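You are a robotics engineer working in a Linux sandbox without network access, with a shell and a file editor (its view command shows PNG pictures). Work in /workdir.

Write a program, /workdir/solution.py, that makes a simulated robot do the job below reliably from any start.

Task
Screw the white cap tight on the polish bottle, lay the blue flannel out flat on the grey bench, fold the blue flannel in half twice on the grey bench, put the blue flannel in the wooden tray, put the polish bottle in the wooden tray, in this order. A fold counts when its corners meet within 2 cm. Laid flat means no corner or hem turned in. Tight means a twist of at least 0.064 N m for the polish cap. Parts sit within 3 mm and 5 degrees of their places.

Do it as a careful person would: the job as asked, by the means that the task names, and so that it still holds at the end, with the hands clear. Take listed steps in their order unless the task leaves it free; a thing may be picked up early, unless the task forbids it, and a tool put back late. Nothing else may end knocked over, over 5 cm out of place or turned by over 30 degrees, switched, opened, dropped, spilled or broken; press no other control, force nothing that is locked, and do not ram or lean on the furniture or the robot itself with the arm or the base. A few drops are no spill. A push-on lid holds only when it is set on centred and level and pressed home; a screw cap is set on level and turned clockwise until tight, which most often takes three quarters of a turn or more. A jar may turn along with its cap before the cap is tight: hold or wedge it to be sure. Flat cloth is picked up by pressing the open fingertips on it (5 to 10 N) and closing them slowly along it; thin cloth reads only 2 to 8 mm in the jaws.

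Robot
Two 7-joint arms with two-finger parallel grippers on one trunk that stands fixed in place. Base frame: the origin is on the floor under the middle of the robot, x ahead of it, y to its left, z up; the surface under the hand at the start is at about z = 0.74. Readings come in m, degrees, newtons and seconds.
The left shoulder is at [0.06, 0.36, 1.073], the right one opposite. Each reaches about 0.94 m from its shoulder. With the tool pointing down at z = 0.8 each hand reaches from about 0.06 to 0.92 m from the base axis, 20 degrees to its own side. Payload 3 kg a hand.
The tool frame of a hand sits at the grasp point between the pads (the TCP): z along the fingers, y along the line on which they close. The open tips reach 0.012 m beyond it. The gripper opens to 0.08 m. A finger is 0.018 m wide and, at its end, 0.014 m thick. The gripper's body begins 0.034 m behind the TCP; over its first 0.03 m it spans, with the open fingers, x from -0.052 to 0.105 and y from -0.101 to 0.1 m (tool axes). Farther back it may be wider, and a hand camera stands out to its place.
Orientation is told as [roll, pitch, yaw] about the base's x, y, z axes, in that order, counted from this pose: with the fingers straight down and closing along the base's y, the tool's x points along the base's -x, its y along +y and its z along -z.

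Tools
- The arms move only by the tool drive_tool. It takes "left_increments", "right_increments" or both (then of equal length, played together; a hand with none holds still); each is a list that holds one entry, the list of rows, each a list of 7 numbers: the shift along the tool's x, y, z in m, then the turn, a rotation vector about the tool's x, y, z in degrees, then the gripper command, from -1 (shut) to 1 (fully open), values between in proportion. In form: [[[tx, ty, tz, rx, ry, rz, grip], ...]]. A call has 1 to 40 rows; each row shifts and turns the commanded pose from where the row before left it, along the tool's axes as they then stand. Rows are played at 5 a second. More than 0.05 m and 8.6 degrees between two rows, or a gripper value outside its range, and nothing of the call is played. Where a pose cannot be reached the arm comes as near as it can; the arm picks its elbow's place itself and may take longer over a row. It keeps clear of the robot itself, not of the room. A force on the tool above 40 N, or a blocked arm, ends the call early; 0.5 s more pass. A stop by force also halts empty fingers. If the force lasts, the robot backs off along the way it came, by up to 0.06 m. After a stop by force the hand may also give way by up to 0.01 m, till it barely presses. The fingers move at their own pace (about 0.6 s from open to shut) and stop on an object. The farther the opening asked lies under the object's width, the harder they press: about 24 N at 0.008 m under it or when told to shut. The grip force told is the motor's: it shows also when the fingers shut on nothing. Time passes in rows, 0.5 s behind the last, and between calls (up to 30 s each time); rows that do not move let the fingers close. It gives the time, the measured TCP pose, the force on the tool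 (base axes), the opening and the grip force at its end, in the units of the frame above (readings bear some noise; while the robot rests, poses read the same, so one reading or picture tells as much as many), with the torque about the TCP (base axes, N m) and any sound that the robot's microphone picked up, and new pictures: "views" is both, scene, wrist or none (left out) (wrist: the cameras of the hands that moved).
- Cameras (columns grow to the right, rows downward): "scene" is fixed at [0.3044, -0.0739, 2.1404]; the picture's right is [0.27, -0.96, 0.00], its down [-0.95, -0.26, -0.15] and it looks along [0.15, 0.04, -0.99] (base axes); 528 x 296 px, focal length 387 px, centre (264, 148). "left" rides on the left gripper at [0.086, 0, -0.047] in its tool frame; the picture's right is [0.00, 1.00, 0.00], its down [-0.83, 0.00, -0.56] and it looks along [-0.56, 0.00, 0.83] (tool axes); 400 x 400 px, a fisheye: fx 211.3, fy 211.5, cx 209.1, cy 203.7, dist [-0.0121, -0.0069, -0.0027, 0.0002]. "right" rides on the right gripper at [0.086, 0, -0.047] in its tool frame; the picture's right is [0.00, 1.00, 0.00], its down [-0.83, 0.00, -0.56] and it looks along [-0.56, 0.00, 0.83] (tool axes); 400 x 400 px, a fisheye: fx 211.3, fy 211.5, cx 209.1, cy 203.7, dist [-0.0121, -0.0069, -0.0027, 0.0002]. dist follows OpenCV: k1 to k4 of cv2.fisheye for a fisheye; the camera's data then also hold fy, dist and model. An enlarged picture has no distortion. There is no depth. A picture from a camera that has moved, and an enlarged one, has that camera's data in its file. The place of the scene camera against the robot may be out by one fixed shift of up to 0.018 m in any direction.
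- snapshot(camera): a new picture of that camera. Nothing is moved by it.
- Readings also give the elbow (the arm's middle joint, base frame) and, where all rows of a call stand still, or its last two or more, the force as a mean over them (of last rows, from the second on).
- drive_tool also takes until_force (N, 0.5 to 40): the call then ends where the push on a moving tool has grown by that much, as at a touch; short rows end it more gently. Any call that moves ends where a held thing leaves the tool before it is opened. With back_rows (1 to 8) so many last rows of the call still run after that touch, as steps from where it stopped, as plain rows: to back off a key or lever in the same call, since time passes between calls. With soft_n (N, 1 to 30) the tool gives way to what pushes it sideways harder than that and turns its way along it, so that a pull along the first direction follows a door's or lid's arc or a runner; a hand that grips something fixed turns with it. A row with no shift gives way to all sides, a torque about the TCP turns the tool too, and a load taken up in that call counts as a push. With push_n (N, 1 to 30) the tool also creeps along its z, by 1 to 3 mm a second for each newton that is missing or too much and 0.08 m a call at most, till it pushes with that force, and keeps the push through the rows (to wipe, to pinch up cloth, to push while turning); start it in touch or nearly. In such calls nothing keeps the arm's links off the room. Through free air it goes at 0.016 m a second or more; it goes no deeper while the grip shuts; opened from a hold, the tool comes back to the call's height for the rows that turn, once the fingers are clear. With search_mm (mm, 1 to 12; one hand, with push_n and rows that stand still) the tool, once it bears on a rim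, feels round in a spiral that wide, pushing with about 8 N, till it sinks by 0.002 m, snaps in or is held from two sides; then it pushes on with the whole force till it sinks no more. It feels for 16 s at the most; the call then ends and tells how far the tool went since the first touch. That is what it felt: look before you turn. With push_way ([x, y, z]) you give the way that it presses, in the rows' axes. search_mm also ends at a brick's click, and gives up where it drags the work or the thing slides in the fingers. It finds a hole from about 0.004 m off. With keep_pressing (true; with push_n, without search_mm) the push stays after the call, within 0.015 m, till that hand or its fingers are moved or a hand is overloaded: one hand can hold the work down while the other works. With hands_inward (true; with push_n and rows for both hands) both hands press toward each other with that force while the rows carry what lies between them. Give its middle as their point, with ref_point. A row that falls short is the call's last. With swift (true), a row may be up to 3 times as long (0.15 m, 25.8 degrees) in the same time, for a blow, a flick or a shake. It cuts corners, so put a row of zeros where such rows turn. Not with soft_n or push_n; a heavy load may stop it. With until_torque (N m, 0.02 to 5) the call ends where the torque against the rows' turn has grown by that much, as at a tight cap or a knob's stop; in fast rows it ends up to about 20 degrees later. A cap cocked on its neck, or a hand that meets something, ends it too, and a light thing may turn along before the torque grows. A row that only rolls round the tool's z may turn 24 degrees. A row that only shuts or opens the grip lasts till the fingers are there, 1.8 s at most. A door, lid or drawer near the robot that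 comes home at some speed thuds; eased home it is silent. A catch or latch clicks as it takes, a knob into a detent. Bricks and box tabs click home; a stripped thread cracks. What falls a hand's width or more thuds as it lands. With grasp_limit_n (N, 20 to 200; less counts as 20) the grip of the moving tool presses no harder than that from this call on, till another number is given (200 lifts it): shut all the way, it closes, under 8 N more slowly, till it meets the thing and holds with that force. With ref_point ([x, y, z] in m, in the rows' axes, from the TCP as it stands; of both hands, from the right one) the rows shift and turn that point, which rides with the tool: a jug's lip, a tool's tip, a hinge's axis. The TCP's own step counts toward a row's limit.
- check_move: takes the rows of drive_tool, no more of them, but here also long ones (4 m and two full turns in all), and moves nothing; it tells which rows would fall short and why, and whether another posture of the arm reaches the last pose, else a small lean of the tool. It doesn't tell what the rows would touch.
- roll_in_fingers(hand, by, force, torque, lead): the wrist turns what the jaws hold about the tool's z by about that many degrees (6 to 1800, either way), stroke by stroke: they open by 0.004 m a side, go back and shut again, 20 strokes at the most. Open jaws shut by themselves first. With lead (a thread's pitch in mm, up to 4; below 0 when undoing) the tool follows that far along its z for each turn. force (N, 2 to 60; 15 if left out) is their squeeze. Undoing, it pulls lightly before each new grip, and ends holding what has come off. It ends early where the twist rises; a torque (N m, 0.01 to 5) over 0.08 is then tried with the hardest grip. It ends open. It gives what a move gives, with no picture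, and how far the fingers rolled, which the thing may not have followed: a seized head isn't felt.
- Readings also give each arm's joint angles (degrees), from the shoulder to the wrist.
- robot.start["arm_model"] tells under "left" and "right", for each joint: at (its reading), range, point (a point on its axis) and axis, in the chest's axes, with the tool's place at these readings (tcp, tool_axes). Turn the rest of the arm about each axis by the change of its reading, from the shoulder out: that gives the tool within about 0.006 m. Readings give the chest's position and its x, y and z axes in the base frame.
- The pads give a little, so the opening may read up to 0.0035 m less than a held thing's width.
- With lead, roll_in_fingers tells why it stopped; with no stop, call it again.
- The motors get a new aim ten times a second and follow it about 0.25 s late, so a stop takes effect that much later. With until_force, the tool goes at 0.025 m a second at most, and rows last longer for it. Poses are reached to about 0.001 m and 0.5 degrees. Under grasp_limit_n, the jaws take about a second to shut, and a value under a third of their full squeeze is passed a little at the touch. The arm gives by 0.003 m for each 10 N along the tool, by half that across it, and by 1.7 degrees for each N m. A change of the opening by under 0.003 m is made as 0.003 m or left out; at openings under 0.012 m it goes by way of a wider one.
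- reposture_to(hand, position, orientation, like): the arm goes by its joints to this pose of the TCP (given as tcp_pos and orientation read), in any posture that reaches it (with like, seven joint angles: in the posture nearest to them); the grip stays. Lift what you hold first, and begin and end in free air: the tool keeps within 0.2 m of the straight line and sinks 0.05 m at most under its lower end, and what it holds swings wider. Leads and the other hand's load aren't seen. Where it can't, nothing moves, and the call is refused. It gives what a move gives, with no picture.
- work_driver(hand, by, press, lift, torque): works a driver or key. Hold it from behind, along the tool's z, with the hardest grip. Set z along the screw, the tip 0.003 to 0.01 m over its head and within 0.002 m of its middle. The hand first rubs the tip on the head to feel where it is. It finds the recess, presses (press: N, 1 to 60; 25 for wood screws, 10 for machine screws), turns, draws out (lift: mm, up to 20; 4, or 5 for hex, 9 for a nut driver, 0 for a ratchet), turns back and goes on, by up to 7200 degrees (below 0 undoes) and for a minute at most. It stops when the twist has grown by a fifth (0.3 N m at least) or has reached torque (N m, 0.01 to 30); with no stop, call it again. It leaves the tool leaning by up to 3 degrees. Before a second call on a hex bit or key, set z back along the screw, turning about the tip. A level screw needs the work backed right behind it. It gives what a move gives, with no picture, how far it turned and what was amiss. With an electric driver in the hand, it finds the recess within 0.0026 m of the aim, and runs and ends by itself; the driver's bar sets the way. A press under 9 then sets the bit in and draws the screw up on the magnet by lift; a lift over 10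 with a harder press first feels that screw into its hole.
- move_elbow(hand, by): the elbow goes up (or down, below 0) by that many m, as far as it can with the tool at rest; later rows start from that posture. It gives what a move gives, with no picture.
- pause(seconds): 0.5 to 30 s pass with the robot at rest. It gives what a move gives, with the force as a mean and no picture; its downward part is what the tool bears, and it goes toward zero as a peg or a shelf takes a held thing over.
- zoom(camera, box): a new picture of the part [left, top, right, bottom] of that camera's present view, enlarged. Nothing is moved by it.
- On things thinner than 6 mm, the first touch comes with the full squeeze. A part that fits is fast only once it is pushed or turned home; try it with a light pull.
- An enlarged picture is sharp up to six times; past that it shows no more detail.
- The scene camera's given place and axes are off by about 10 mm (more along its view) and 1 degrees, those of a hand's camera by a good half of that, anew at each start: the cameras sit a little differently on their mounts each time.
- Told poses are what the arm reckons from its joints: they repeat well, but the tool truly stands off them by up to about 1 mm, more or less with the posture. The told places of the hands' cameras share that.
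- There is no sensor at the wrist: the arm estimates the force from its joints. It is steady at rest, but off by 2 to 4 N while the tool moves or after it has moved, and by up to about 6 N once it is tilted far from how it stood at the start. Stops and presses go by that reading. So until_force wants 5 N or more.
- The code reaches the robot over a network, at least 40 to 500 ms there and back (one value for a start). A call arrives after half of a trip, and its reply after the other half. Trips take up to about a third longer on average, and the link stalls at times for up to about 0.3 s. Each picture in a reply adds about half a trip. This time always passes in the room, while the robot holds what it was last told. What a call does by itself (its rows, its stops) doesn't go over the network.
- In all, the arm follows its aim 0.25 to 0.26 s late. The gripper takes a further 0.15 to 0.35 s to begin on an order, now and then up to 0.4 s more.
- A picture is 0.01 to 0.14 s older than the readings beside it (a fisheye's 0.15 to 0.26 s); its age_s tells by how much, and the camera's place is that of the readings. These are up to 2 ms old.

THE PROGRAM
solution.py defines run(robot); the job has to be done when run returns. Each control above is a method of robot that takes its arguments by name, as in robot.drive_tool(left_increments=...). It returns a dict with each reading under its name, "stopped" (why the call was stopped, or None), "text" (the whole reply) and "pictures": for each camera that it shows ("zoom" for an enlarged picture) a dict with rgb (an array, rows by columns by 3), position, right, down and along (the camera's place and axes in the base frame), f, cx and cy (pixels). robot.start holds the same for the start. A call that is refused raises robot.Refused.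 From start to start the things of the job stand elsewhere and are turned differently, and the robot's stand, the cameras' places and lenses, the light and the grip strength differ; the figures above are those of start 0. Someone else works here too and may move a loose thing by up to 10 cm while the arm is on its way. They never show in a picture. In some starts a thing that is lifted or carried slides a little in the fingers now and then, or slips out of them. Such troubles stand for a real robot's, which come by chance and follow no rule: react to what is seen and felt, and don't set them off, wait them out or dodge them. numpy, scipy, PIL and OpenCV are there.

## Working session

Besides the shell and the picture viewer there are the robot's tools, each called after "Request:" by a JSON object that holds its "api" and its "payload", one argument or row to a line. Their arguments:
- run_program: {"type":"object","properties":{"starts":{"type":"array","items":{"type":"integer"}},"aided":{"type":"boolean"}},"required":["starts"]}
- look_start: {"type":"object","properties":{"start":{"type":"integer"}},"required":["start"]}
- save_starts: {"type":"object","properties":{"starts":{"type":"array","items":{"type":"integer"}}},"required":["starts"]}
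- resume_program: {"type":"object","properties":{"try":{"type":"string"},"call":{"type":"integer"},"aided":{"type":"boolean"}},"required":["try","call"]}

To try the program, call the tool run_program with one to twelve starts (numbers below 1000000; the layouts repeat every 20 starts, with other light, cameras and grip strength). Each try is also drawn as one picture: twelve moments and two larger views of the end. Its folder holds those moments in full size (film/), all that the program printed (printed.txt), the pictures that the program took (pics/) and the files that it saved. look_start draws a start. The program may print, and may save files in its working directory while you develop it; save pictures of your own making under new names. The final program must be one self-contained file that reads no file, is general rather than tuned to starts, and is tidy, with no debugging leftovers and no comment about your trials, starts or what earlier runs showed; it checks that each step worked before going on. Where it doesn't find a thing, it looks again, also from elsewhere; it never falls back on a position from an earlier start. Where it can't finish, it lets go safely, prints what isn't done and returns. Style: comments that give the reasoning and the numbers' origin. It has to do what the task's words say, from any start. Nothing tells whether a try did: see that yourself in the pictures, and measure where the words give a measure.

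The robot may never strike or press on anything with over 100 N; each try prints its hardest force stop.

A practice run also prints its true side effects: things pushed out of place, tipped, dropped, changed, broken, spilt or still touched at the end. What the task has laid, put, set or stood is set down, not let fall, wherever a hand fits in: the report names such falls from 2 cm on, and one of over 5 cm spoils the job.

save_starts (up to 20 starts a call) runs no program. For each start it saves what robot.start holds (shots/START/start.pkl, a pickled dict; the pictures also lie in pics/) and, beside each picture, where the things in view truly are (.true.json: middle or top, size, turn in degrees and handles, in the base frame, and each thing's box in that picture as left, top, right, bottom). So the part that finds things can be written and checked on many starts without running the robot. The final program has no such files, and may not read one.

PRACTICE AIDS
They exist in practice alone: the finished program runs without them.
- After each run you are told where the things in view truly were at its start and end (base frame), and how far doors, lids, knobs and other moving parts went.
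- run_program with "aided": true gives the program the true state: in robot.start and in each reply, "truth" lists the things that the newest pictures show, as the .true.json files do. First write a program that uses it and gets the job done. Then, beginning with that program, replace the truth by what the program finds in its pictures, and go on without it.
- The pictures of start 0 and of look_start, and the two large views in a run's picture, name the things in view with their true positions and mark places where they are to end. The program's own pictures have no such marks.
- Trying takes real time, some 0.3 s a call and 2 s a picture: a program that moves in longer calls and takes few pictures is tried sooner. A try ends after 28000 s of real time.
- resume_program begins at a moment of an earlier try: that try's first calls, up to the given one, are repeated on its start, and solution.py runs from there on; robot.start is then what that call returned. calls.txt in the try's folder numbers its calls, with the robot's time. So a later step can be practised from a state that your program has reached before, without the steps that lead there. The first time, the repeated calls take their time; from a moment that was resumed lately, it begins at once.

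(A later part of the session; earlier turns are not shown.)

```bash
cd /workdir; for f in dev/exp029.py dev/exp.py dev/hook.py dev/site0.py dev/mk.sh dev/src.py dev/st.py dev/keeps.py dev/pm.py dev/lay.py; do echo "#### $f"; cat $f; done; ls runs | tail -8
```

```text
#### dev/exp029.py
def T(): return np.array(TRUTH['blue flannel']['own_corners'])
def pinch2(F,P,w,span,together,push=7):
    arms=F.arms; q={h:pose(P[h],0.763,bearing(w)-180*(h==LEFT)) for h in HANDS}
    q[LEFT]=reaching(LEFT,moved(q[LEFT],z=0.752),17,-w); q[LEFT][2]=0.763
    arms.must({h:[(moved(arms.pose[h],z=max(arms.pose[h][2],0.80)),span),moved(q[h],z=0.80),q[h]] for h in HANDS})
    for h in HANDS: arms.go({h:[moved(q[h],z=0.748)]},step=0.002,until_force=5)
    n=max(4,int(span/0.004)); path=[None]+[(None,span*(1-k/n)) for k in range(n+1)]
    if together: arms.go({h:path for h in HANDS},push_n=push)
    else:
        for h in (RIGHT,LEFT): arms.go({h:path},push_n=push)
    arms.must({h:[moved(arms.pose[h],up=0.012)] for h in HANDS},look=True)
    C=T(); u=np.array([w[1],-w[0]]); out=[]
    for h in HANDS:
        d=C[:,:2]-arms.pose[h][:2]; out.append((h[0],arms.width[h],np.round(1000*d@u).astype(int).tolist()))
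    return out
def unpinch2(F,span):
    arms=F.arms
    for h in HANDS: arms.go({h:[moved(arms.pose[h],z=0.748)]},step=0.002,until_force=5)
    n=max(4,int(span/0.004)); arms.go({h:[None]+[(None,span*k/n) for k in range(n+1)] for h in HANDS},push_n=5)
    arms.must({h:[moved(arms.pose[h],z=0.83)] for h in HANDS},look=True)

def carry_lay(F,end,beta,D,ll=0,rl=0):
    arms=F.arms; P={h:arms.pose[h].copy() for h in HANDS}
    mid=(P[LEFT]+P[RIGHT])[:2]/2; gap=(P[LEFT]-P[RIGHT])[:2]; L=np.linalg.norm(gap); b0=bearing(gap); u=heading(beta-90)
    def both(m,z,b,a,c):
        q={LEFT:pose(m+heading(b)*L/2,z,P[LEFT][3]+b-b0,-heading(90)*a),RIGHT:pose(m-heading(b)*L/2,z,P[RIGHT][3]+b-b0,heading(90)*c)}
        q[LEFT]=reaching(LEFT,q[LEFT]); return q
    def go(ps,**k): arms.must({h:[p[h] for p in ps] for h in HANDS},**k)
    top=BENCH+TIPS+D+0.01
    go([both(mid,top,b0,min(ll,15),rl)],step=0.025,look=True); cloth('hang')
    s=end-u*(D+0.04)
    go([both(mid+(s-mid)*k/4,top,b0+(beta-b0)*k/4,min(ll,15)+(ll-min(ll,15))*k/4,rl) for k in range(1,5)],step=0.025,turn=6)
    go([both(s+u*a,z,beta,max(l*ll,min(ll,10)),r*rl) for a,z,l,r in [(0.35*D,top-0.3*D,.85,1),(0.8*D,top-0.72*D,.55,1),(D+0.02,0.78,.3,.7),(D+0.04,0.765,.25,.6)]],step=0.018)
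    arms.must({h:[(None,0.03)]*3+[moved(arms.pose[h],z=0.86)] for h in HANDS})
def rect(out):
    box=cv2.minAreaRect(out.astype('f4')); print('# box',_r(box[1])); c=np.array(box[0]); B=cv2.boxPoints(box); e=[B[1]-B[0],B[2]-B[1]]; e.sort(key=lambda v:abs(unit(v)[0])); w=unit(e[0]); w=w*np.sign(w[1]); return c,w,np.array([w[1],-w[0]])
def hit(out,c,d):
    r=out-c; k=np.abs(r@[d[1],-d[0]])<0.02; k&=r@d>0; return c+d*np.median(r[k]@d)


def sscoop(F,h,edge,inw,yaw,o,out,lean,push=7,share=1.0,lean2=None,n=None,high=0.80):
    """outer pad's face starts `out` outside the edge; the inner finger stays still"""
    arms=F.arms; sn=np.sin(np.radians(lean)); z=BENCH+TIPS+(o/2+0.014)*sn; lean2=lean if lean2 is None else lean2
    q=pose(edge+inw*(o/2-out-0.012*sn),z+0.012,yaw,inw*lean); P=arms.pose[h]
    arms.must({h:[(moved(P,z=max(P[2],high)),o),moved(q,z=max(P[2],high)),moved(q,z=z+0.03),q]})
    arms.go({h:[moved(q,z=z-0.008)]},step=0.002,until_force=5); n=n or int(o/0.004); p=arms.pose[h]
    arms.go({h:[None]*2+[(moved(p,inw*share*o/2*k/n,up=-o/2*sn*k/n,lean=inw*(lean+(lean2-lean)*(k/n)**2)),o*(1-k/n)) for k in range(n+1)]+[None]*2},push_n=push)
    pin=arms.pose[h].copy()
    arms.must({h:[moved(pin,up=0.03,lean=(0,0))]},look=True); return pin
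def letgo(F,h,inw,o=0.05,z=0.76):
    arms=F.arms; p=moved(arms.pose[h],z=z)
    arms.must({h:[p]+[(moved(p,-inw*o/2*k/4),o*k/4) for k in range(1,5)]+[None]*3+[moved(p,-inw*o/2,z=0.82)]},step=0.015,look=True)

def hit1(out,p,d,wide=0.008):
    r=out-p; k=(np.abs(r@[d[1],-d[0]])<wide)&(r@d>0); return p+d*np.median(r[k]@d)
def run(robot):
    arms,eyes,site,F=begin(robot); v=(START//20)%12
    try:
        pinch=Flannel.pinch; ins=[.031,.036,.042][v%3]
        def pinch_(s,h,tip,way,tw):
            r=pinch(s,h,tip,way,tw,ins if tw else INSET); arms.must({h:[None]},look=True); cloth('pinched'); return r
        Flannel.pinch=pinch_; un=Flannel.unpinch
        def un_(s,h,way,span):
            if h==LEFT: arms.must({h:[None]},look=True); cloth('before')
            un(s,h,way,span)
        Flannel.unpinch=un_
        try: F.spread(1)
        except Failed as e: print(e); F.look(); cloth('flat')
        if TRUTH['blue flannel']['lies_open']<0.95: return
        C=T()[:,:2]; o=np.argsort([(bearing(p-C.mean(0))-90)%360 for p in C]); C=C[o]
        w=unit(C[0]+C[3]-C[1]-C[2]); u=unit(C[2]-C[1])
        pinch2(F,{LEFT:C[0]+u*0.197-0.016*w,RIGHT:C[1]+u*0.197+0.016*w},np.array([-u[1],u[0]]),0.046,False)
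        end=np.array([max(site.front+0.175,0.52),site.left-0.03])
        carry_lay(F,end,176,LONG/2,45,15)
        F.middle=end-0.09*heading(86); F.radius=0.21; out=F.look(); C=cloth('fold1')[:,:2]
        c,w,u=rect(out); R=hit(out,c,-w); L=hit(out,c,w)
        o,zr,wipe=[(.045,.764,0),(.036,.764,0),(.045,.772,0),(.045,.762,1),(.036,.762,1),(.04,.78,0)][v//2]; print('# variant',o,zr,wipe)
        b=R+w*0.021; far=hit1(out,b,u); near=hit1(out,b,-u); pin={}; tgt={}
        pin[RIGHT]=sscoop(F,RIGHT,far,-u,bearing(w),o,0.005,1.8,high=0.85); cloth('scoop'); tgt[RIGHT]=near+(far-pin[RIGHT][:2])@u*u
        print('# right far',_r(far),'near',_r(near),'pin',_r(pin[RIGHT]),'tgt',_r(tgt[RIGHT]))
        arms.must({RIGHT:[moved(arms.pose[RIGHT],z=0.775,lean=w*28)]})
        b=L-w*0.018; far=hit1(out,b,u); near=hit1(out,b,-u)
        arms.must({LEFT:[pose(far+[-0.05,0.1],0.92,bearing(w)-180)]})
        pin[LEFT]=sscoop(F,LEFT,far,-u,bearing(w)-180,*((o,0.005,1.8) if v%2 else (0.042,-0.012,0))); cloth('scoop'); tgt[LEFT]=near+(far-pin[LEFT][:2])@u*u
        print('# left far',_r(far),'near',_r(near),'pin',_r(pin[LEFT]),'tgt',_r(tgt[LEFT]))
        P={h:arms.pose[h].copy() for h in HANDS}
        arms.must({h:[pose(P[h][:2]+(tgt[h]-P[h][:2])*s,z,P[h][3],-SIDE[h]*w*12) for s,z in [(.2,.805),(.4,.84),(.5,.845),(.6,.84),(.85,.80),(1,zr)]] for h in HANDS},step=0.02,look=True); cloth('down')
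        arms.must({h:[(moved(arms.pose[h],-u*0.03*k/4),0.06*k/4) for k in range(1,5)]+[None]*2 for h in HANDS},look=True); cloth('open')
        if wipe: arms.must({h:[moved(arms.pose[h],-u*0.05)] for h in HANDS},step=0.01,look=True); cloth('wiped')
        arms.must({h:[moved(arms.pose[h],z=0.86)] for h in HANDS})
        F.middle=c-u*0.07; F.radius=0.16; out=F.look(); C=cloth('fold2')
        if np.linalg.norm(C[:,None]-C[None],axis=-1).max()>0.08: return
        c,w,u=rect(out); o,lean=[(.035,7),(.045,6),(.055,5)][v%3]; print('# scoop',o,lean); H=RIGHT; e=1
        sscoop(F,H,hit(out,c,u),-u,bearing(w),o,0.005,lean,high=0.85); cloth('scoop')
        t=TRUTH['care tray']; a=heading(t['yaw']+90); near=np.array(t['top'][:2])-a*0.155; D=0.165-o*0.9
        s=near+a*0.02; top=0.745+TIPS+D+0.01; P=arms.pose[H]; yaw=bearing(a)+90
        arms.must({H:[moved(P,-u*0.06,z=0.85),moved(P,-u*0.10,z=top+0.04)]},step=0.025,look=True); cloth('hang')
        arms.must({H:[pose((s[0]+0.03,P[1]),top+0.05,yaw),pose(s+a*0.03,top+0.05,yaw)]+[pose(s+a*x,z,yaw) for x,z in [(0,top),(0.35*D,top-0.3*D),(0.8*D,top-0.72*D),(D+0.01,0.785),(D+0.02,0.77)]]},step=0.02,look=True); cloth('down')
        arms.must({H:[(moved(arms.pose[H],a*0.03*k/4),0.06*k/4) for k in range(1,5)]+[None]*2+[moved(arms.pose[H],a*0.03,z=0.88)]})
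        F.middle=near+a*0.1; out=F.look(); C=cloth('tray')
    except Failed as e: print('FAILED',e)
#### dev/exp.py
def rel():
    c=TRUTH['polish cap']; b=TRUTH['polish bottle']
    print('S cap',c['centre'],c['foot_top_z'],'bot',b['centre'],b['yaw'],b['tilt'],'rel',(c['yaw']-b['yaw'])%360)
def run(robot):
    robot=Spy(robot); arms=Arms(robot); eyes=Eyes(arms); pics=eyes.calibrate(); keep('over',pics,eyes.white)
    t=np.array(TRUTH['care tray']['top'][:2]); b=np.array(TRUTH['polish bottle']['centre'][:2])
    robot.snapshot(camera='scene')
    try:
        H=RIGHT if t[1]<-0.05 else LEFT; O=LEFT if H==RIGHT else RIGHT
        arms.must({O:[pose(PARK[O],1.0,0)]}); keep('tray',eyes.survey(H,t,0.2),eyes.white[H])
        c=np.array(TRUTH['polish cap']['centre'][:2]) if 'polish cap' in TRUTH else None
        if c is None: return
        H=max(HANDS,key=lambda h:min(min(d-0.30,0.78-d) for d in (np.linalg.norm(p-SHOULDER[h][:2]) for p in (b,c)))); O=LEFT if H==RIGHT else RIGHT
        arms.must({O:[pose(PARK[O],1.0,0)]})
        yaw=fitting_yaw(H,c,bearing(b-c),0); yaw=yaw if yaw is not None else bearing(b-c)+25*np.sign(-bearing(b-c))
        print('# hand',H,'dist',np.linalg.norm(b-c),yaw)
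        arms.must({H:[(pose(c,0.95,yaw),0.06),pose(c,0.84,yaw)]},look=True); keep('cap',eyes.picture(H),eyes.white[H],arms.pose[H])
        if not arms.go({H:[pose(c,0.80,yaw)]},until_force=5,look=True): return
        keep('cap',eyes.picture(H),eyes.white[H],arms.pose[H])
        arms.must({H:[(None,0.046)]})
        if not arms.go({H:[pose(c,0.755,yaw)]},step=0.005,until_force=6): return
        arms.must({H:[(None,0.0)]}); arms.must({H:[moved(arms.pose[H],z=0.89)]},step=0.03)
        az=bearing(outward(H,b)); y0=az+(105 if H==LEFT else 195)
        arms.must({H:[moved(arms.pose[H],yaw=y0)]},turn=20)
        arms.must({H:[pose(b,0.89,y0)]},look=True); keep('neck',eyes.picture(H),eyes.white[H],arms.pose[H])
        b=np.array(TRUTH['polish bottle']['centre'][:2])
        arms.must({H:[pose(b,0.875,y0),pose(b,0.862,y0)]},step=0.01)
        arms.go({H:[None]*3},push_n=10,search_mm=3); robot.snapshot(camera='scene'); rel()
        for k,(push,by) in enumerate([(12,290),(12,290),(12,290),(30,60),(30,60)]):
            if k:
                arms.must({H:[(None,0.04)]}); arms.must({H:[moved(arms.pose[H],up=0.003)]}); p=arms.pose[H]
                arms.must({H:[moved(p,yaw=y0)]},turn=20); arms.must({H:[pose(p[:2],0.8475,y0)]}); arms.must({H:[(None,0.0)]})
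            p=arms.pose[H]
            arms.go({H:[None]*(2 if push<20 else 5)+[moved(p,yaw=y0-by)]},turn=20 if push<20 else 10,push_n=push,look=True); rel()
            print('# torque',arms.reply[H+'_ft_torque'])
        arms.must({H:[(None,0.04)]}); p=arms.pose[H]; arms.must({H:[pose(p[:2],0.875,p[3]),(None,0.0)]}); arms.go({H:[moved(arms.pose[H],z=0.85)]},step=0.002,until_force=5)
        arms.must({H:[(moved(arms.pose[H],z=0.89),0.07)]},look=True); keep('capped',eyes.picture(H),eyes.white[H],arms.pose[H]); rel()
        arms.must({H:[pose((0.44,SIDE[H]*0.2-0.05),1.10,0)],O:[pose((0.44,SIDE[O]*0.2-0.05),1.10,0)]},look=True); keep('over2',{h:eyes.picture(h) for h in HANDS},eyes.white)
    except Failed as e: print('FAILED',e)
#### dev/hook.py

import time as _time, pickle as _pickle, os as _os, sys as _sys
_L=[]; _D=[]; TRUTH={}
def print(*a):
    _L.append(" ".join(str(x) for x in a)); open("log.txt","w").write("\n".join(_L)+"\n")
def _r(v,n=3): return np.round(np.asarray(v,float),n).tolist()
def _see(r):
    for t in r.get('truth') or []: TRUTH[t['name']]=t
def cloth(tag=''):
    f=TRUTH.get('blue flannel')
    if not f: return None
    C=np.array(f['own_corners'])
    print('S',tag,C.tolist(),f['lies_open'],f['top_z'],'sides',[round(float(np.linalg.norm(C[i]-C[(i+1)%4])),3) for i in range(4)]); return C
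def keep(tag,*things):
    _D.append((tag,things,dict(TRUTH))); _pickle.dump(_D,open('keep.pkl','wb'))
class Spy:
    def __init__(s,robot): s.r=robot; s.start=robot.start; s.Refused=robot.Refused; s.n=0; s.t=robot.start.get('time_s',0); _see(robot.start)
    def __getattr__(s,name):
        def call(**kw):
            t0=_time.time(); r=getattr(s.r,name)(**kw); s.n+=1; _see(r)
            for k,p in (r.get('pictures') or {}).items(): cv2.imwrite('c%03d_%s.jpg'%(s.n,k),p['rgb'][:,:,::-1],[1,92])
            f=_sys._getframe(1)
            while f.f_code.co_name in('go','must','can'): f=f.f_back
            tag='%d %s:%s'%(s.n,f.f_code.co_name,f.f_lineno)
            ex=' | '.join(l for l in r['text'].split('\n') if not l.startswith(('left_','right_','chest','time_s','left joints','right joints','stopped','stops so far')))
            if name=='check_move': print(tag,'check',ex[:200])
            elif 'time_s' in r and 'left_tcp_pos' in r:
                hs=[h for h in HANDS if h+'_increments' in kw or kw.get('hand')==h] or HANDS
                print(tag,'t%.0f+%.1f(%.0f)'%(r['time_s'],r['time_s']-s.t,_time.time()-t0),*['%s%s%s w%.1f F%s'%(h[0],_r(r[h+'_tcp_pos']),np.round(r[h+'_orientation']).astype(int).tolist(),1000*r[h+'_width'],np.round(r[h+'_contact_force']).astype(int).tolist()) for h in hs],(r['stopped'] or '')[:110],ex[:220]); s.t=r['time_s']
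            return r
        return call
#### dev/site0.py
class Site0:
    def __init__(s):
        b=TRUTH['grey bench']['top']; t=TRUTH['care tray']; s.front=b[0]-.435; s.right=b[1]-.71
        a=np.radians(t['yaw']+90); s.left=t['top'][1]-0.1175*np.cos(a)-0.16*abs(np.sin(a))-0.02
        s.flannel=np.array(TRUTH['blue flannel']['centre'][:2])
def begin(robot):
    robot=Spy(robot); arms=Arms(robot); eyes=Eyes(arms); eyes.calibrate(); print('cal',{h:_r(1000*e,1) for h,e in eyes.error.items()},eyes.white)
    site=Site0(); return arms,eyes,site,Flannel(arms,eyes,site)
START=int(_os.getcwd().split('start')[-1])
#### dev/mk.sh
cd /workdir; cat src/a_motion.py src/b_vision.py src/c_cloth.py dev/hook.py dev/site0.py dev/exp.py > solution.py; python3 -c "import ast;ast.parse(open('solution.py').read())"
#### dev/src.py
import glob
for f in sorted(glob.glob('/workdir/src/*.py')): exec(open(f).read())
def keep(*a): pass
import pickle,sys; sys.path.insert(0,'/workdir/dev'); from mont import mont
def load(pat,tag):
    for f in sorted(glob.glob('/workdir/runs/'+pat+'/keep.pkl'),key=lambda f:int(f.split('start')[-1].split('/')[0])):
        for k in pickle.load(open(f,'rb')):
            if k[0]==tag: yield int(f.split('start')[-1].split('/')[0]),k[1],k[2]
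def top(plan): return np.ascontiguousarray(np.clip(plan.rgb,0,255).astype('u1')[:,:,::-1].transpose(1,0,2)[::-1,::-1])
#### dev/st.py
# compact summary: corner offsets (mm) from their mean, and the largest distance
import sys,glob,re,numpy as np,ast
for f in sorted(glob.glob('/workdir/runs/'+sys.argv[1]+'/log.txt'),key=lambda f:int(f.split('start')[-1].split('/')[0])):
    print('==',f.split('/')[-2]); L=open(f).read().split('\n')
    for i,l in enumerate(L):
        m=re.match(r'S (\w+) (\[\[.*\]\]) (\S+) (\S+)',l)
        if m and re.match(sys.argv[2],m[1]):
            C=np.array(ast.literal_eval(m[2]))*1000; D=np.linalg.norm(C[:,None]-C[None],axis=-1); v=lambda d:'(%d,%d)'%tuple(np.round(d[:2]))
            if float(m[3])>0.7: s='sides %d %d %d %d'%(D[0,1],D[1,2],D[2,3],D[3,0])
            elif D.max()>250: s='0-3 %s 1-2 %s'%(v(C[0]-C[3]),v(C[1]-C[2]))
            else: s=' '.join(v(c-C[3]) for c in C[:3])+' at %s MAX %d'%(v(C[3]),D.max())
            print(' %-7s %s top%d z%s %s'%(m[1],m[3],1000*float(m[4])-740,','.join('%d'%z for z in C[:,2]-739.5),s),*re.findall(r' (w\d+\.\d)',L[i-1]))
        elif l.startswith(('FAILED',)) or (l.startswith('#') and len(sys.argv)>3 and re.search(sys.argv[3],l)): print(' ',l[:160])
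        elif 'out of reach,' in l or 'above 40' in l: print(' ',l[:70], l[l.find('(row'):][:90])
#### dev/keeps.py
import sys; sys.path.insert(0,'/workdir/dev')
import pickle,glob,cv2,numpy as np; from mont import mont
cols=int(sys.argv[1]); size=int(sys.argv[2]); tags=sys.argv[3].split(','); ims=[];L=[]
for pat in sys.argv[4:]:
  sl=slice(None)
  if '@' in pat: pat,s=pat.split('@'); sl=eval('np.s_['+s+']')
  for f in sorted(glob.glob('/workdir/runs/'+pat+'/keep.pkl')):
    for k,(tag,th,T) in [e for e in enumerate(pickle.load(open(f,'rb'))) if e[1][0] in tags][sl]:
        rgb,org,out=th[:3]; g=th[3] if len(th)>3 else 0.001; im=rgb[:,:,::-1].copy(); H,W=im.shape[:2]
        im=np.ascontiguousarray(im.transpose(1,0,2)[::-1,::-1]); sc=size/max(H,W); im=cv2.resize(im,None,fx=sc,fy=sc,interpolation=cv2.INTER_AREA if sc<1 else cv2.INTER_CUBIC)
        px=lambda p:(int((H-(p[1]-org[1])/g)*sc),int((W-(p[0]-org[0])/g)*sc))
        if out is not None:
            for p in out[::8]: cv2.circle(im,px(p),0,(0,255,255),1)
        if 'blue flannel' in T:
            for i,p in enumerate(T['blue flannel']['own_corners']): cv2.circle(im,px(p),3,(0,0,255),1); cv2.putText(im,str(i),tuple(np.add(px(p),(-14+7*i,14))),0,0.33,(0,0,255))
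        ims.append(im);L.append(f.split('/')[-2].replace('start','')+' %d %s'%(k,tag)+(' %.2f'%T['blue flannel']['lies_open'] if 'blue flannel' in T else ''))
mont(ims,'/workdir/dev/m.png',cols,1,L)
#### dev/pm.py
# montage of wrist pictures taken by calls whose log line matches a pattern
import sys; sys.path.insert(0,'/workdir/dev')
import glob,re,cv2,os,numpy as np; from mont import mont
cols=int(sys.argv[1]); sc=float(sys.argv[2]); pat=sys.argv[3]; crop=eval('np.s_['+sys.argv[4]+']'); ims=[];L=[]
for g in sys.argv[5:]:
  sl=slice(None)
  if '@' in g: g,s=g.split('@'); sl=eval('np.s_['+s+']')
  for f in sorted(glob.glob('/workdir/runs/'+g+'/log.txt')):
    d=os.path.dirname(f); got=[]
    for l in open(f):
        m=re.match(r'(\d+) (\S+)',l)
        if m and re.search(pat,l):
            for p in sorted(glob.glob(d+'/c%03d_*.jpg'%int(m[1]))): got.append((p,m[1]))
    for p,n in got[sl]:
        ims.append(cv2.resize(cv2.imread(p)[crop],None,fx=sc,fy=sc,interpolation=cv2.INTER_CUBIC)); L.append(d.split('start')[-1]+' '+os.path.basename(p)[1:6])
mont(ims,'/workdir/dev/m.png',cols,1,L)
#### dev/lay.py
import json,glob,numpy as np
def truth(s):
    T={}
    for f in sorted(glob.glob(f'/workdir/shots/{s}/pics/*.true.json')):
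        t=json.load(open(f)); t=t if isinstance(t,list) else t['things']
        for x in t: T.setdefault(x['name'],x)
    return T
if __name__=='__main__':
  for s in range(20):
    T=truth(s); b=T['grey bench']['top']; t=T['care tray']; a=np.radians(t['yaw']+90); u=np.array([np.cos(a),np.sin(a)]); w=np.array([-u[1],u[0]]); c=np.array(t['top'][:2])
    nr=c-.16*u-.1175*w; fr=c+.16*u-.1175*w
    g=lambda n:np.round(T[n]['centre'][:2],2).tolist() if n in T else None
    print('%2d front %.2f right %.2f | tray c %s yaw %+3.0f nr %s fr %s | room %.2f | cloth %s bottle %s cap %s'%(s,b[0]-.435,b[1]-.71,np.round(c,2).tolist(),t['yaw']+90,np.round(nr,2).tolist(),np.round(fr,2).tolist(),min(nr[1],fr[1])-(b[1]-.71),g('blue flannel'),g('polish bottle'),g('polish cap')))
030_start16
030_start17
030_start19
030_start2
030_start3
030_start4
030_start6
030_start8
```

```bash
cd /workdir; python3 dev/lay.py; ls runs/029* | head -20; ls runs/029*/* | head -40
```

```text
 0 front 0.31 right -0.59 | tray c [0.64, -0.01] yaw -12 nr [0.46, -0.1] fr [0.77, -0.16] | room 0.43 | cloth [0.52, -0.34] bottle [0.39, -0.17] cap [0.39, -0.02]
 1 front 0.31 right -0.59 | tray c [0.62, 0.02] yaw  +2 nr [0.46, -0.1] fr [0.78, -0.09] | room 0.49 | cloth [0.58, -0.37] bottle [0.41, 0.14] cap [0.32, -0.17]
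 2 front 0.36 right -0.54 | tray c [0.75, 0.08] yaw  -1 nr [0.59, -0.03] fr [0.91, -0.04] | room 0.50 | cloth [0.63, -0.33] bottle [0.52, -0.02] cap [0.5, 0.06]
 3 front 0.41 right -0.49 | tray c [0.71, 0.1] yaw  +3 nr [0.56, -0.02] fr [0.88, -0.0] | room 0.47 | cloth [0.63, -0.26] bottle [0.44, 0.3] cap [0.46, -0.03]
 4 front 0.31 right -0.59 | tray c [0.62, -0.02] yaw  +3 nr [0.46, -0.14] fr [0.78, -0.13] | room 0.45 | cloth [0.53, -0.34] bottle [0.37, -0.09] cap [0.37, -0.02]
 5 front 0.26 right -0.44 | tray c [0.63, 0.15] yaw  +0 nr [0.47, 0.04] fr [0.79, 0.04] | room 0.48 | cloth [0.51, -0.22] bottle [0.4, 0.24] cap [0.41, 0.01]
 6 front 0.26 right -0.64 | tray c [0.51, -0.06] yaw  +6 nr [0.36, -0.2] fr [0.68, -0.16] | room 0.45 | cloth [0.45, -0.41] bottle [0.39, -0.25] cap [0.3, 0.14]
 7 front 0.31 right -0.59 | tray c [0.72, 0.01] yaw +11 nr [0.58, -0.13] fr [0.9, -0.07] | room 0.46 | cloth [0.6, -0.4] bottle [0.48, -0.01] cap [0.36, 0.11]
 8 front 0.26 right -0.34 | tray c [0.62, 0.26] yaw  +2 nr [0.46, 0.14] fr [0.78, 0.15] | room 0.48 | cloth [0.47, -0.08] bottle [0.4, 0.23] cap [0.44, 0.05]
 9 front 0.36 right -0.54 | tray c [0.72, 0.03] yaw  -2 nr [0.56, -0.08] fr [0.88, -0.09] | room 0.45 | cloth [0.57, -0.32] bottle [0.49, 0.13] cap [0.48, 0.04]
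10 front 0.26 right -0.64 | tray c [0.54, -0.04] yaw  -3 nr [0.38, -0.15] fr [0.7, -0.17] | room 0.48 | cloth [0.53, -0.47] bottle [0.32, 0.03] cap [0.32, -0.07]
11 front 0.41 right -0.49 | tray c [0.77, 0.11] yaw +11 nr [0.63, -0.04] fr [0.95, 0.02] | room 0.45 | cloth [0.63, -0.28] bottle [0.55, -0.06] cap [0.5, 0.18]
12 front 0.41 right -0.59 | tray c [0.75, 0.01] yaw  +5 nr [0.6, -0.12] fr [0.92, -0.09] | room 0.47 | cloth [0.68, -0.38] bottle [0.5, 0.05] cap [0.53, -0.1]
13 front 0.41 right -0.49 | tray c [0.72, 0.08] yaw  +5 nr [0.57, -0.05] fr [0.89, -0.02] | room 0.44 | cloth [0.61, -0.26] bottle [0.46, 0.25] cap [0.44, -0.03]
14 front 0.26 right -0.54 | tray c [0.56, 0.05] yaw  +8 nr [0.42, -0.09] fr [0.73, -0.04] | room 0.45 | cloth [0.54, -0.29] bottle [0.34, -0.01] cap [0.35, 0.17]
15 front 0.26 right -0.44 | tray c [0.61, 0.14] yaw  -7 nr [0.44, 0.04] fr [0.75, -0.0] | room 0.44 | cloth [0.48, -0.21] bottle [0.3, -0.01] cap [0.37, 0.25]
16 front 0.41 right -0.69 | tray c [0.7, -0.09] yaw  -2 nr [0.54, -0.2] fr [0.86, -0.22] | room 0.48 | cloth [0.71, -0.46] bottle [0.49, 0.03] cap [0.46, -0.16]
17 front 0.26 right -0.64 | tray c [0.63, -0.03] yaw  -1 nr [0.47, -0.14] fr [0.79, -0.15] | room 0.50 | cloth [0.5, -0.39] bottle [0.34, 0.04] cap [0.37, -0.28]
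18 front 0.36 right -0.54 | tray c [0.73, 0.03] yaw  -1 nr [0.57, -0.08] fr [0.89, -0.09] | room 0.46 | cloth [0.66, -0.28] bottle [0.49, 0.03] cap [0.47, 0.16]
19 front 0.36 right -0.59 | tray c [0.62, -0.02] yaw  -1 nr [0.46, -0.13] fr [0.78, -0.14] | room 0.45 | cloth [0.68, -0.34] bottle [0.44, -0.21] cap [0.43, 0.15]
runs/029_start114:
c001_left.jpg
c001_right.jpg
c002_left.jpg
c002_right.jpg
c003_left.jpg
c003_right.jpg
c004_left.jpg
c004_right.jpg
c005_left.jpg
c005_right.jpg
c006_left.jpg
c006_right.jpg
c008_right.jpg
c009_zoom.jpg
c011_right.jpg
c017_right.jpg
c021_left.jpg
c027_left.jpg
c031_left.jpg
runs/029_start114/c001_left.jpg
runs/029_start114/c001_right.jpg
runs/029_start114/c002_left.jpg
runs/029_start114/c002_right.jpg
runs/029_start114/c003_left.jpg
runs/029_start114/c003_right.jpg
runs/029_start114/c004_left.jpg
runs/029_start114/c004_right.jpg
runs/029_start114/c005_left.jpg
runs/029_start114/c005_right.jpg
runs/029_start114/c006_left.jpg
runs/029_start114/c006_right.jpg
runs/029_start114/c008_right.jpg
runs/029_start114/c009_zoom.jpg
runs/029_start114/c011_right.jpg
runs/029_start114/c017_right.jpg
runs/029_start114/c021_left.jpg
runs/029_start114/c027_left.jpg
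runs/029_start114/c031_left.jpg
runs/029_start114/c041_right.jpg
runs/029_start114/c042_zoom.jpg
runs/029_start114/c048_left.jpg
runs/029_start114/c048_right.jpg
runs/029_start114/c049_left.jpg
runs/029_start114/c049_right.jpg
runs/029_start114/c054_right.jpg
runs/029_start114/c055_zoom.jpg
runs/029_start114/c059_right.jpg
runs/029_start114/c065_left.jpg
runs/029_start114/c066_left.jpg
runs/029_start114/c066_right.jpg
runs/029_start114/c067_left.jpg
runs/029_start114/c067_right.jpg
runs/029_start114/c070_right.jpg
runs/029_start114/calls.txt
runs/029_start114/film.png
runs/029_start114/keep.pkl
runs/029_start114/log.txt
runs/029_start114/printed.txt
runs/029_start114/solution.py
```

View /workdir/start0/pics/000_scene.png

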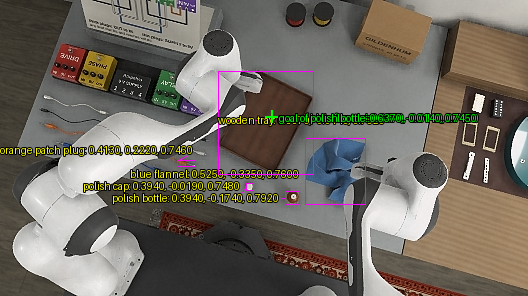

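```bash
cd /workdir; python3 dev/st.py '029*' 'flat|fold|scoop|down|open|wiped|tray' 'variant' | head -120; python3 dev/keeps.py 4 380 look '029*@3:4'
```

```text
== 029_start14
 flat    0.99 top9 z1,1,5,2 sides 313 391 305 392 w33.7
 fold1   0.52 top15 z2,5,3,1 0-3 (-9,-2) 1-2 (-11,-3) w29.5
  # variant 0.045 0.764 0
 scoop   0.49 top58 z2,58,27,1 0-3 (-9,-2) 1-2 (1,-1) w3.4
 scoop   0.45 top57 z2,43,16,1 0-3 (-9,-1) 1-2 (0,-14) w3.2
 down    0.25 top44 z5,39,9,1 (-9,-2) (23,-8) (22,-1) at (360,-294) MAX 47 w3.2 w3.6
 open    0.26 top28 z2,4,23,1 (-9,-3) (-17,0) (-2,2) at (358,-301) MAX 24 w60.1 w59.8
 fold2   0.26 top23 z2,4,23,1 (-9,-3) (-17,0) (-2,2) at (358,-301) MAX 24 w59.8
 scoop   0.23 top58 z2,4,22,1 (-9,-2) (-16,1) (3,3) at (362,-300) MAX 26 w3.8
 down    0.23 top50 z6,7,32,6 (-19,-8) (-23,-6) (-26,-20) at (495,-31) MAX 41 w3.8
 tray    0.25 top36 z6,8,29,6 (-19,-8) (-23,-7) (-28,-20) at (495,-31) MAX 41 w59.9
== 029_start34
 flat    0.99 top8 z2,1,6,1 sides 312 391 295 373 w33.8
 fold1   0.51 top19 z19,2,1,10 0-3 (-18,-24) 1-2 (-11,-7) w30.5
  # variant 0.045 0.764 0
 scoop   0.48 top56 z19,56,29,10 0-3 (-18,-25) 1-2 (-1,-5) w2.9
 scoop   0.46 top56 z10,43,20,5 0-3 (-23,-23) 1-2 (-2,-16) w3.8
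 down    0.24 top42 z9,37,11,3 (-24,-22) (5,-22) (7,-13) at (373,-280) MAX 40 w3.8 w2.9
 open    0.26 top35 z9,9,9,2 (-25,-22) (-30,-20) (-1,-12) at (374,-279) MAX 36 w60.5 w60.5
 fold2   0.26 top33 z5,5,13,2 (-25,-22) (-31,-21) (-12,-16) at (374,-279) MAX 37 w60.5
 scoop   0.24 top55 z6,5,11,2 (-23,-24) (-29,-22) (-12,-13) at (367,-281) MAX 36 w7.7
 down    0.18 top67 z6,6,24,9 (-42,10) (-53,-8) (-44,-8) at (507,-19) MAX 53 w7.9
 tray    0.22 top47 z6,6,19,9 (-52,2) (-56,-24) (-47,-11) at (511,-21) MAX 61 w59.5
== 029_start54
 flat    0.98 top16 z1,1,7,1 sides 313 394 272 344 w33.8
 fold1   0.51 top21 z21,3,1,15 0-3 (-19,-27) 1-2 (-8,-6) w29.8
  # variant 0.036 0.764 0
 scoop   0.5 top43 z15,38,1,11 0-3 (-19,-27) 1-2 (-36,-3) w2.5
 scoop   0.47 top48 z18,25,1,12 0-3 (-19,-27) 1-2 (-42,-16) w2.5
 down    0.27 top37 z1,18,1,2 (-21,-24) (-5,-18) (184,67) at (376,-287) MAX 224 w2.7 w2.5
 open    0.27 top35 z1,13,1,3 (-22,-24) (-32,-19) (183,67) at (377,-287) MAX 231 w60.3 w60.3
 fold2   0.28 top35 z1,14,1,3 (-22,-24) (-31,-20) (183,67) at (377,-287) MAX 231 w60.3
== 029_start74
 flat    0.99 top9 z2,1,7,1 sides 313 390 307 390 w34.2
 fold1   0.51 top13 z4,6,4,1 0-3 (-9,-2) 1-2 (-11,-6) w29.6
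  # variant 0.036 0.764 0
 scoop   0.49 top47 z5,26,28,1 0-3 (-4,-6) 1-2 (2,4) w3.2
  FAILED stopped in row 2 (left hand): the held thing left the tool; the commanded pose is now the measured one
== 029_start94
 flat    0.99 top14 z1,1,7,5 sides 312 393 309 386 w33.5
 fold1   0.52 top17 z9,3,1,1 0-3 (-9,-7) 1-2 (-10,-7) w30.5
  # variant 0.045 0.772 0
 scoop   0.48 top49 z10,47,23,1 0-3 (-6,-9) 1-2 (-1,2) w3.8
 scoop   0.45 top51 z10,38,16,1 0-3 (-5,-9) 1-2 (-1,-9) w1.9
 down    0.25 top44 z3,37,14,1 (-5,-8) (21,6) (22,9) at (364,-304) MAX 45 w1.9 w3.8
 open    0.24 top33 z2,26,12,1 (-5,-8) (0,7) (13,4) at (361,-304) MAX 28 w59.9 w59.7
  70 survey:398 t163+0.7(1) r[0.356, -0.291, 0.859][0, -12, 87] w59.7 F[ (row 1: joint 3, 4 at its end (1 is at the shoulder); short by 0.021 m and 0.0 degrees)
  FAILED a pose was out of reach
== 029_start114
 flat    0.99 top8 z1,1,6,1 sides 313 391 310 389 w33.9
 fold1   0.52 top15 z2,7,6,1 0-3 (-9,-1) 1-2 (-10,-6) w29.8
  # variant 0.045 0.772 0
 scoop   0.48 top60 z2,60,28,1 0-3 (-10,-1) 1-2 (-2,-3) w3.5
 scoop   0.47 top56 z2,45,18,1 0-3 (-10,-1) 1-2 (-3,-16) w0.6
 down    0.27 top51 z2,47,17,1 (-10,0) (34,-6) (37,2) at (348,-301) MAX 63 w0.6 w3.5
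 open    0.27 top38 z2,21,21,1 (-9,-1) (-5,9) (22,1) at (346,-300) MAX 36 w60.2 w59.8
  70 survey:398 t174+0.9(2) r[0.357, -0.291, 0.859][0, -12, 87] w59.8 F[ (row 1: joint 3, 4 at its end (1 is at the shoulder); short by 0.022 m and 0.0 degrees)
  FAILED a pose was out of reach
== 029_start134
 flat    1.0 top6 z1,1,6,1 sides 313 392 308 393 w33.9
 fold1   0.51 top17 z1,1,1,1 0-3 (-12,-3) 1-2 (-10,-8) w30.5
  # variant 0.045 0.762 1
 scoop   0.47 top60 z2,60,27,1 0-3 (-11,-4) 1-2 (-1,-9) w3.1
 scoop   0.45 top56 z2,45,19,1 0-3 (-10,-3) 1-2 (-2,-21) w1.7
 down    0.24 top53 z4,38,7,1 (-11,-4) (28,-22) (29,-8) at (358,-291) MAX 54 w1.7 w3.1
 open    0.26 top41 z3,7,19,1 (-10,-5) (-19,-6) (4,-1) at (359,-296) MAX 26 w60.2 w59.6
 wiped   0.26 top43 z2,2,13,1 (-10,-4) (-19,-5) (-5,2) at (359,-297) MAX 19 w60.2 w59.6
  69 run:752 t167+1.6(2) l[0.331, -0.132, 0.827][0, -12, -93] w60.2 F[0, (row 2: joint 4 at its end (1 is at the shoulder); short by 0.019 m and 0.0 degrees)
  FAILED a pose was out of reach
== 029_start154
 flat    0.99 top11 z1,1,7,1 sides 312 393 296 371 w33.8
 fold1   0.51 top17 z17,6,4,10 0-3 (-16,-24) 1-2 (-9,-5) w29.8
  # variant 0.045 0.762 1
 scoop   0.48 top53 z16,44,28,10 0-3 (-17,-24) 1-2 (0,9) w4.0
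 scoop   0.44 top59 z17,36,18,10 0-3 (-17,-22) 1-2 (-1,1) w2.1
 down    0.24 top45 z2,24,9,3 (-23,-22) (11,-15) (11,-20) at (376,-285) MAX 41 w2.1 w4.2
 open    0.27 top31 z1,14,18,2 (-23,-22) (-18,-24) (-13,-29) at (374,-285) MAX 35 w59.9 w59.7
 wiped   0.27 top33 z1,1,10,2 (-23,-22) (-21,-35) (-26,-29) at (374,-285) MAX 40 w59.9 w59.7
  69 run:752 t178+1.4(4) l[0.32, -0.131, 0.827][0, -12, -93] w59.9 F[-2, (row 2: joint 4 at its end (1 is at the shoulder); short by 0.021 m and 0.0 degrees)
  FAILED a pose was out of reach
== 029_start174
 flat    0.99 top8 z2,1,7,1 sides 313 392 282 362 w34.3
 fold1   0.51 top16 z1,3,1,2 0-3 (-41,-34) 1-2 (-11,-7) w29.5
  # variant 0.036 0.762 1
 scoop   0.49 top46 z1,42,28,2 0-3 (-40,-35) 1-2 (-1,-8) w2.5
 scoop   0.46 top51 z1,29,20,2 0-3 (-41,-34) 1-2 (-1,-14) w4.6
 down    0.26 top32 z9,21,8,1 (-40,-33) (-13,-39) (-12,-28) at (395,-270) MAX 52 w4.6 w2.7
 open    0.26 top31 z1,12,7,2 (-40,-35) (-34,-35) (-20,-21) at (389,-271) MAX 53 w60.1 w59.8
 wiped   0.26 top34 z1,4,5,2 (-40,-35) (-38,-35) (-27,-28) at (389,-271) MAX 53 w60.1 w59.8
  69 run:752 t160+1.1(5) l[0.335, -0.128, 0.828][0, -12, -93] w60.1 F[1, (row 2: joint 4 at its end (1 is at the shoulder); short by 0.021 m and 0.0 degrees)
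  FAILED a pose was out of reach
== 029_start194
 flat    0.99 top7 z1,1,6,2 sides 314 391 307 393 w33.6
 fold1   0.51 top16 z2,3,1,1 0-3 (-10,-4) 1-2 (-10,-6) w30.4
  # variant 0.036 0.762 1
 scoop   0.48 top47 z1,26,27,1 0-3 (-4,-11) 1-2 (0,-2) w2.4
 scoop   0.46 top54 z1,18,19,1 0-3 (-4,-11) 1-2 (0,-1) w0.0
 down    0.26 top49 z4,7,8,1 (-4,-11) (16,9) (16,10) at (361,-305) MAX 29 w0.0 w2.8
 open    0.26 top49 z2,18,6,1 (-4,-11) (5,9) (25,9) at (354,-304) MAX 35 w60.0 w60.4
 wiped   0.26 top49 z2,15,7,1 (-4,-11) (-9,9) (13,10) at (354,-304) MAX 27 w60.0 w60.4
  71 survey:398 t167+1.2(2) r[0.321, -0.268, 0.916][0, -10, 86] w60.4 F[ (row 3: joint 5, 6 at its end (1 is at the shoulder); short by 0.038 m and 2.0 degrees)
  FAILED a pose was out of reach
== 029_start214
 flat    0.99 top7 z2,1,5,4 sides 313 392 308 391 w34.0
 fold1   0.51 top16 z3,3,1,1 0-3 (-10,-8) 1-2 (-9,-5) w29.4
  # variant 0.04 0.78 0
 scoop   0.49 top46 z3,46,31,1 0-3 (-10,-8) 1-2 (0,-1) w2.6
 scoop   0.46 top50 z4,34,21,1 0-3 (-9,-5) 1-2 (-1,-8) w1.7
 down    0.24 top57 z5,43,29,1 (-8,-5) (18,-4) (18,0) at (364,-297) MAX 46 w1.7 w2.6
 open    0.25 top43 z4,22,15,1 (-8,-5) (-17,-3) (-2,5) at (364,-297) MAX 27 w60.1 w60.1
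 fold2   0.25 top42 z4,23,15,1 (-8,-5) (-16,-3) (-1,5) at (364,-297) MAX 27 w60.1
 scoop   0.23 top52 z3,4,11,1 (-7,-6) (-20,-3) (-3,8) at (366,-306) MAX 21 w3.0
 down    0.2 top61 z6,7,30,6 (14,-28) (-11,-33) (-36,22) at (482,-21) MAX 74 w3.0
 tray    0.24 top58 z6,7,26,6 (13,-30) (-12,-34) (0,-56) at (482,-21) MAX 59 w60.1
== 029_start234
 flat    0.99 top8 z1,1,8,1 sides 313 393 281 360 w33.9
 fold1   0.51 top18 z1,2,1,3 0-3 (-45,-40) 1-2 (-11,-5) w30.4
  # variant 0.04 0.78 0
 scoop   0.47 top60 z1,60,28,5 0-3 (-30,-47) 1-2 (1,7) w3.5
```

View /workdir/dev/m.png

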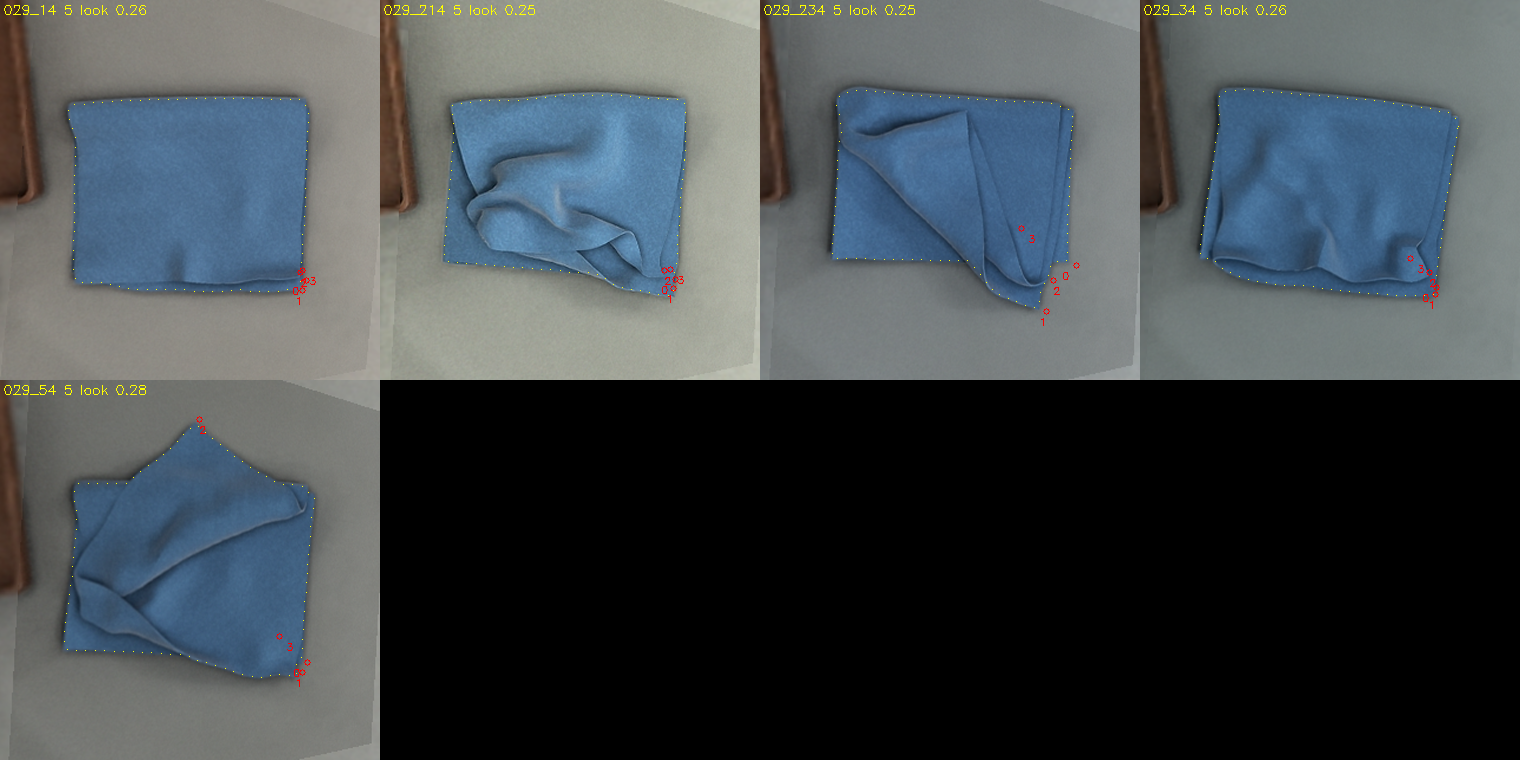

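```bash
cd /workdir; for n in 021 022 023 024 025 026 027 028; do d=$(ls -d runs/${n}_* | head -1); echo "=== $n $(ls -d runs/${n}_* | wc -l)"; sed -n '/^def run(/,$p' $d/solution.py | grep -n -i "variant\|carry_lay\|scoop(\|pinch2(\|v==\|v%" | cut -c1-260; done
```

```text
=== 021 3
17:    if v==0:
=== 022 6
14:        carry_lay(F,end,115,1,LONG/2)
22:        carry_lay(F,end,90,1,SHORT/2)
=== 023 6
14:        carry_lay(F,end,115,1,LONG/2)
22:        carry_lay(F,end,90,1,SHORT/2)
=== 024 3
=== 025 6
3:    span=[0.034,0.04,0.046][v%3]; together=v<3
10:            r=pinch2(F,P,w,span,together)
12:            if k<7: unpinch2(F,span+0.006)
14:        carry_lay(F,end,172,LONG/2,45,15)
19:        print('#',pinch2(F,{LEFT:c+w*(L/2-0.018),RIGHT:c-w*(L/2-0.022)},w,span,together,10))
21:        carry_lay(F,end,90,SHORT/2)
=== 026 12
7:        pinch2(F,{LEFT:(C[0]+C[3])/2-0.016*w,RIGHT:(C[1]+C[2])/2+0.016*w},w,0.046,False)
9:        carry_lay(F,end,172,LONG/2,45,15)
16:            scoop(F,RIGHT,R,w,bearing(u),*[(.05,5,0),(.05,10,0),(.04,10,.01),(.05,18,0)][v-7])
23:        carry_lay(F,end,90,SHORT/2,12,15)
26:        c,w,u=rect(out); o,lean,by=[(.06,5,0),(.06,10,0),(.05,8,.01)][v%3]
28:            scoop(F,h,hit(out,c+SIDE[h]*w*0.07,u),-u,bearing(w)-180*(h==LEFT),o,lean,by)
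29:        carry_lay(F,end,90,SHORT/2,12,12); out=F.look(); C=cloth('fold3')
=== 027 12
8:        pinch2(F,{LEFT:(C[0]+C[3])/2-0.016*w,RIGHT:(C[1]+C[2])/2+0.016*w},w,0.046,False)
10:        carry_lay(F,end,172,LONG/2,45,15)
15:        print('# variant',e,o,outside,lean,push,share)
20:            edge=hit1(base[h],e*u); pin[h]=sscoop(F,h,edge,-e*u,bearing(w)-180*(h==LEFT),o,outside,lean,push,share,w*10*-SIDE[h])
29:        c,w,u=rect(out); o,lean=[(.04,7),(.05,6),(.06,5)][v%3]; print('# scoop',o,lean)
30:        sscoop(F,LEFT,hit(out,c,e*u),-e*u,bearing(w)-180,o,0.005,lean)
=== 028 12
5:        EP=[(.038,-.004,0),(.04,.003,1.2),(.042,-.008,0),(.034,-.003,.5)][v%4]; Flannel.pinch=edgepinch
13:        pinch2(F,{LEFT:C[0]+unit(C[3]-C[0])*0.197-0.016*w,RIGHT:C[1]+unit(C[2]-C[1])*0.197+0.016*w},w,0.046,False)
15:        carry_lay(F,end,172,LONG/2,45,15)
25:                sscoop(F,RIGHT,tip+way*a[1]-inw*o/2,inw,yaw,o,0,0,7,0)
28:                sscoop(F,RIGHT,tip+w*0.013,-e*u,bearing(w),*a); pin=-e*u
```

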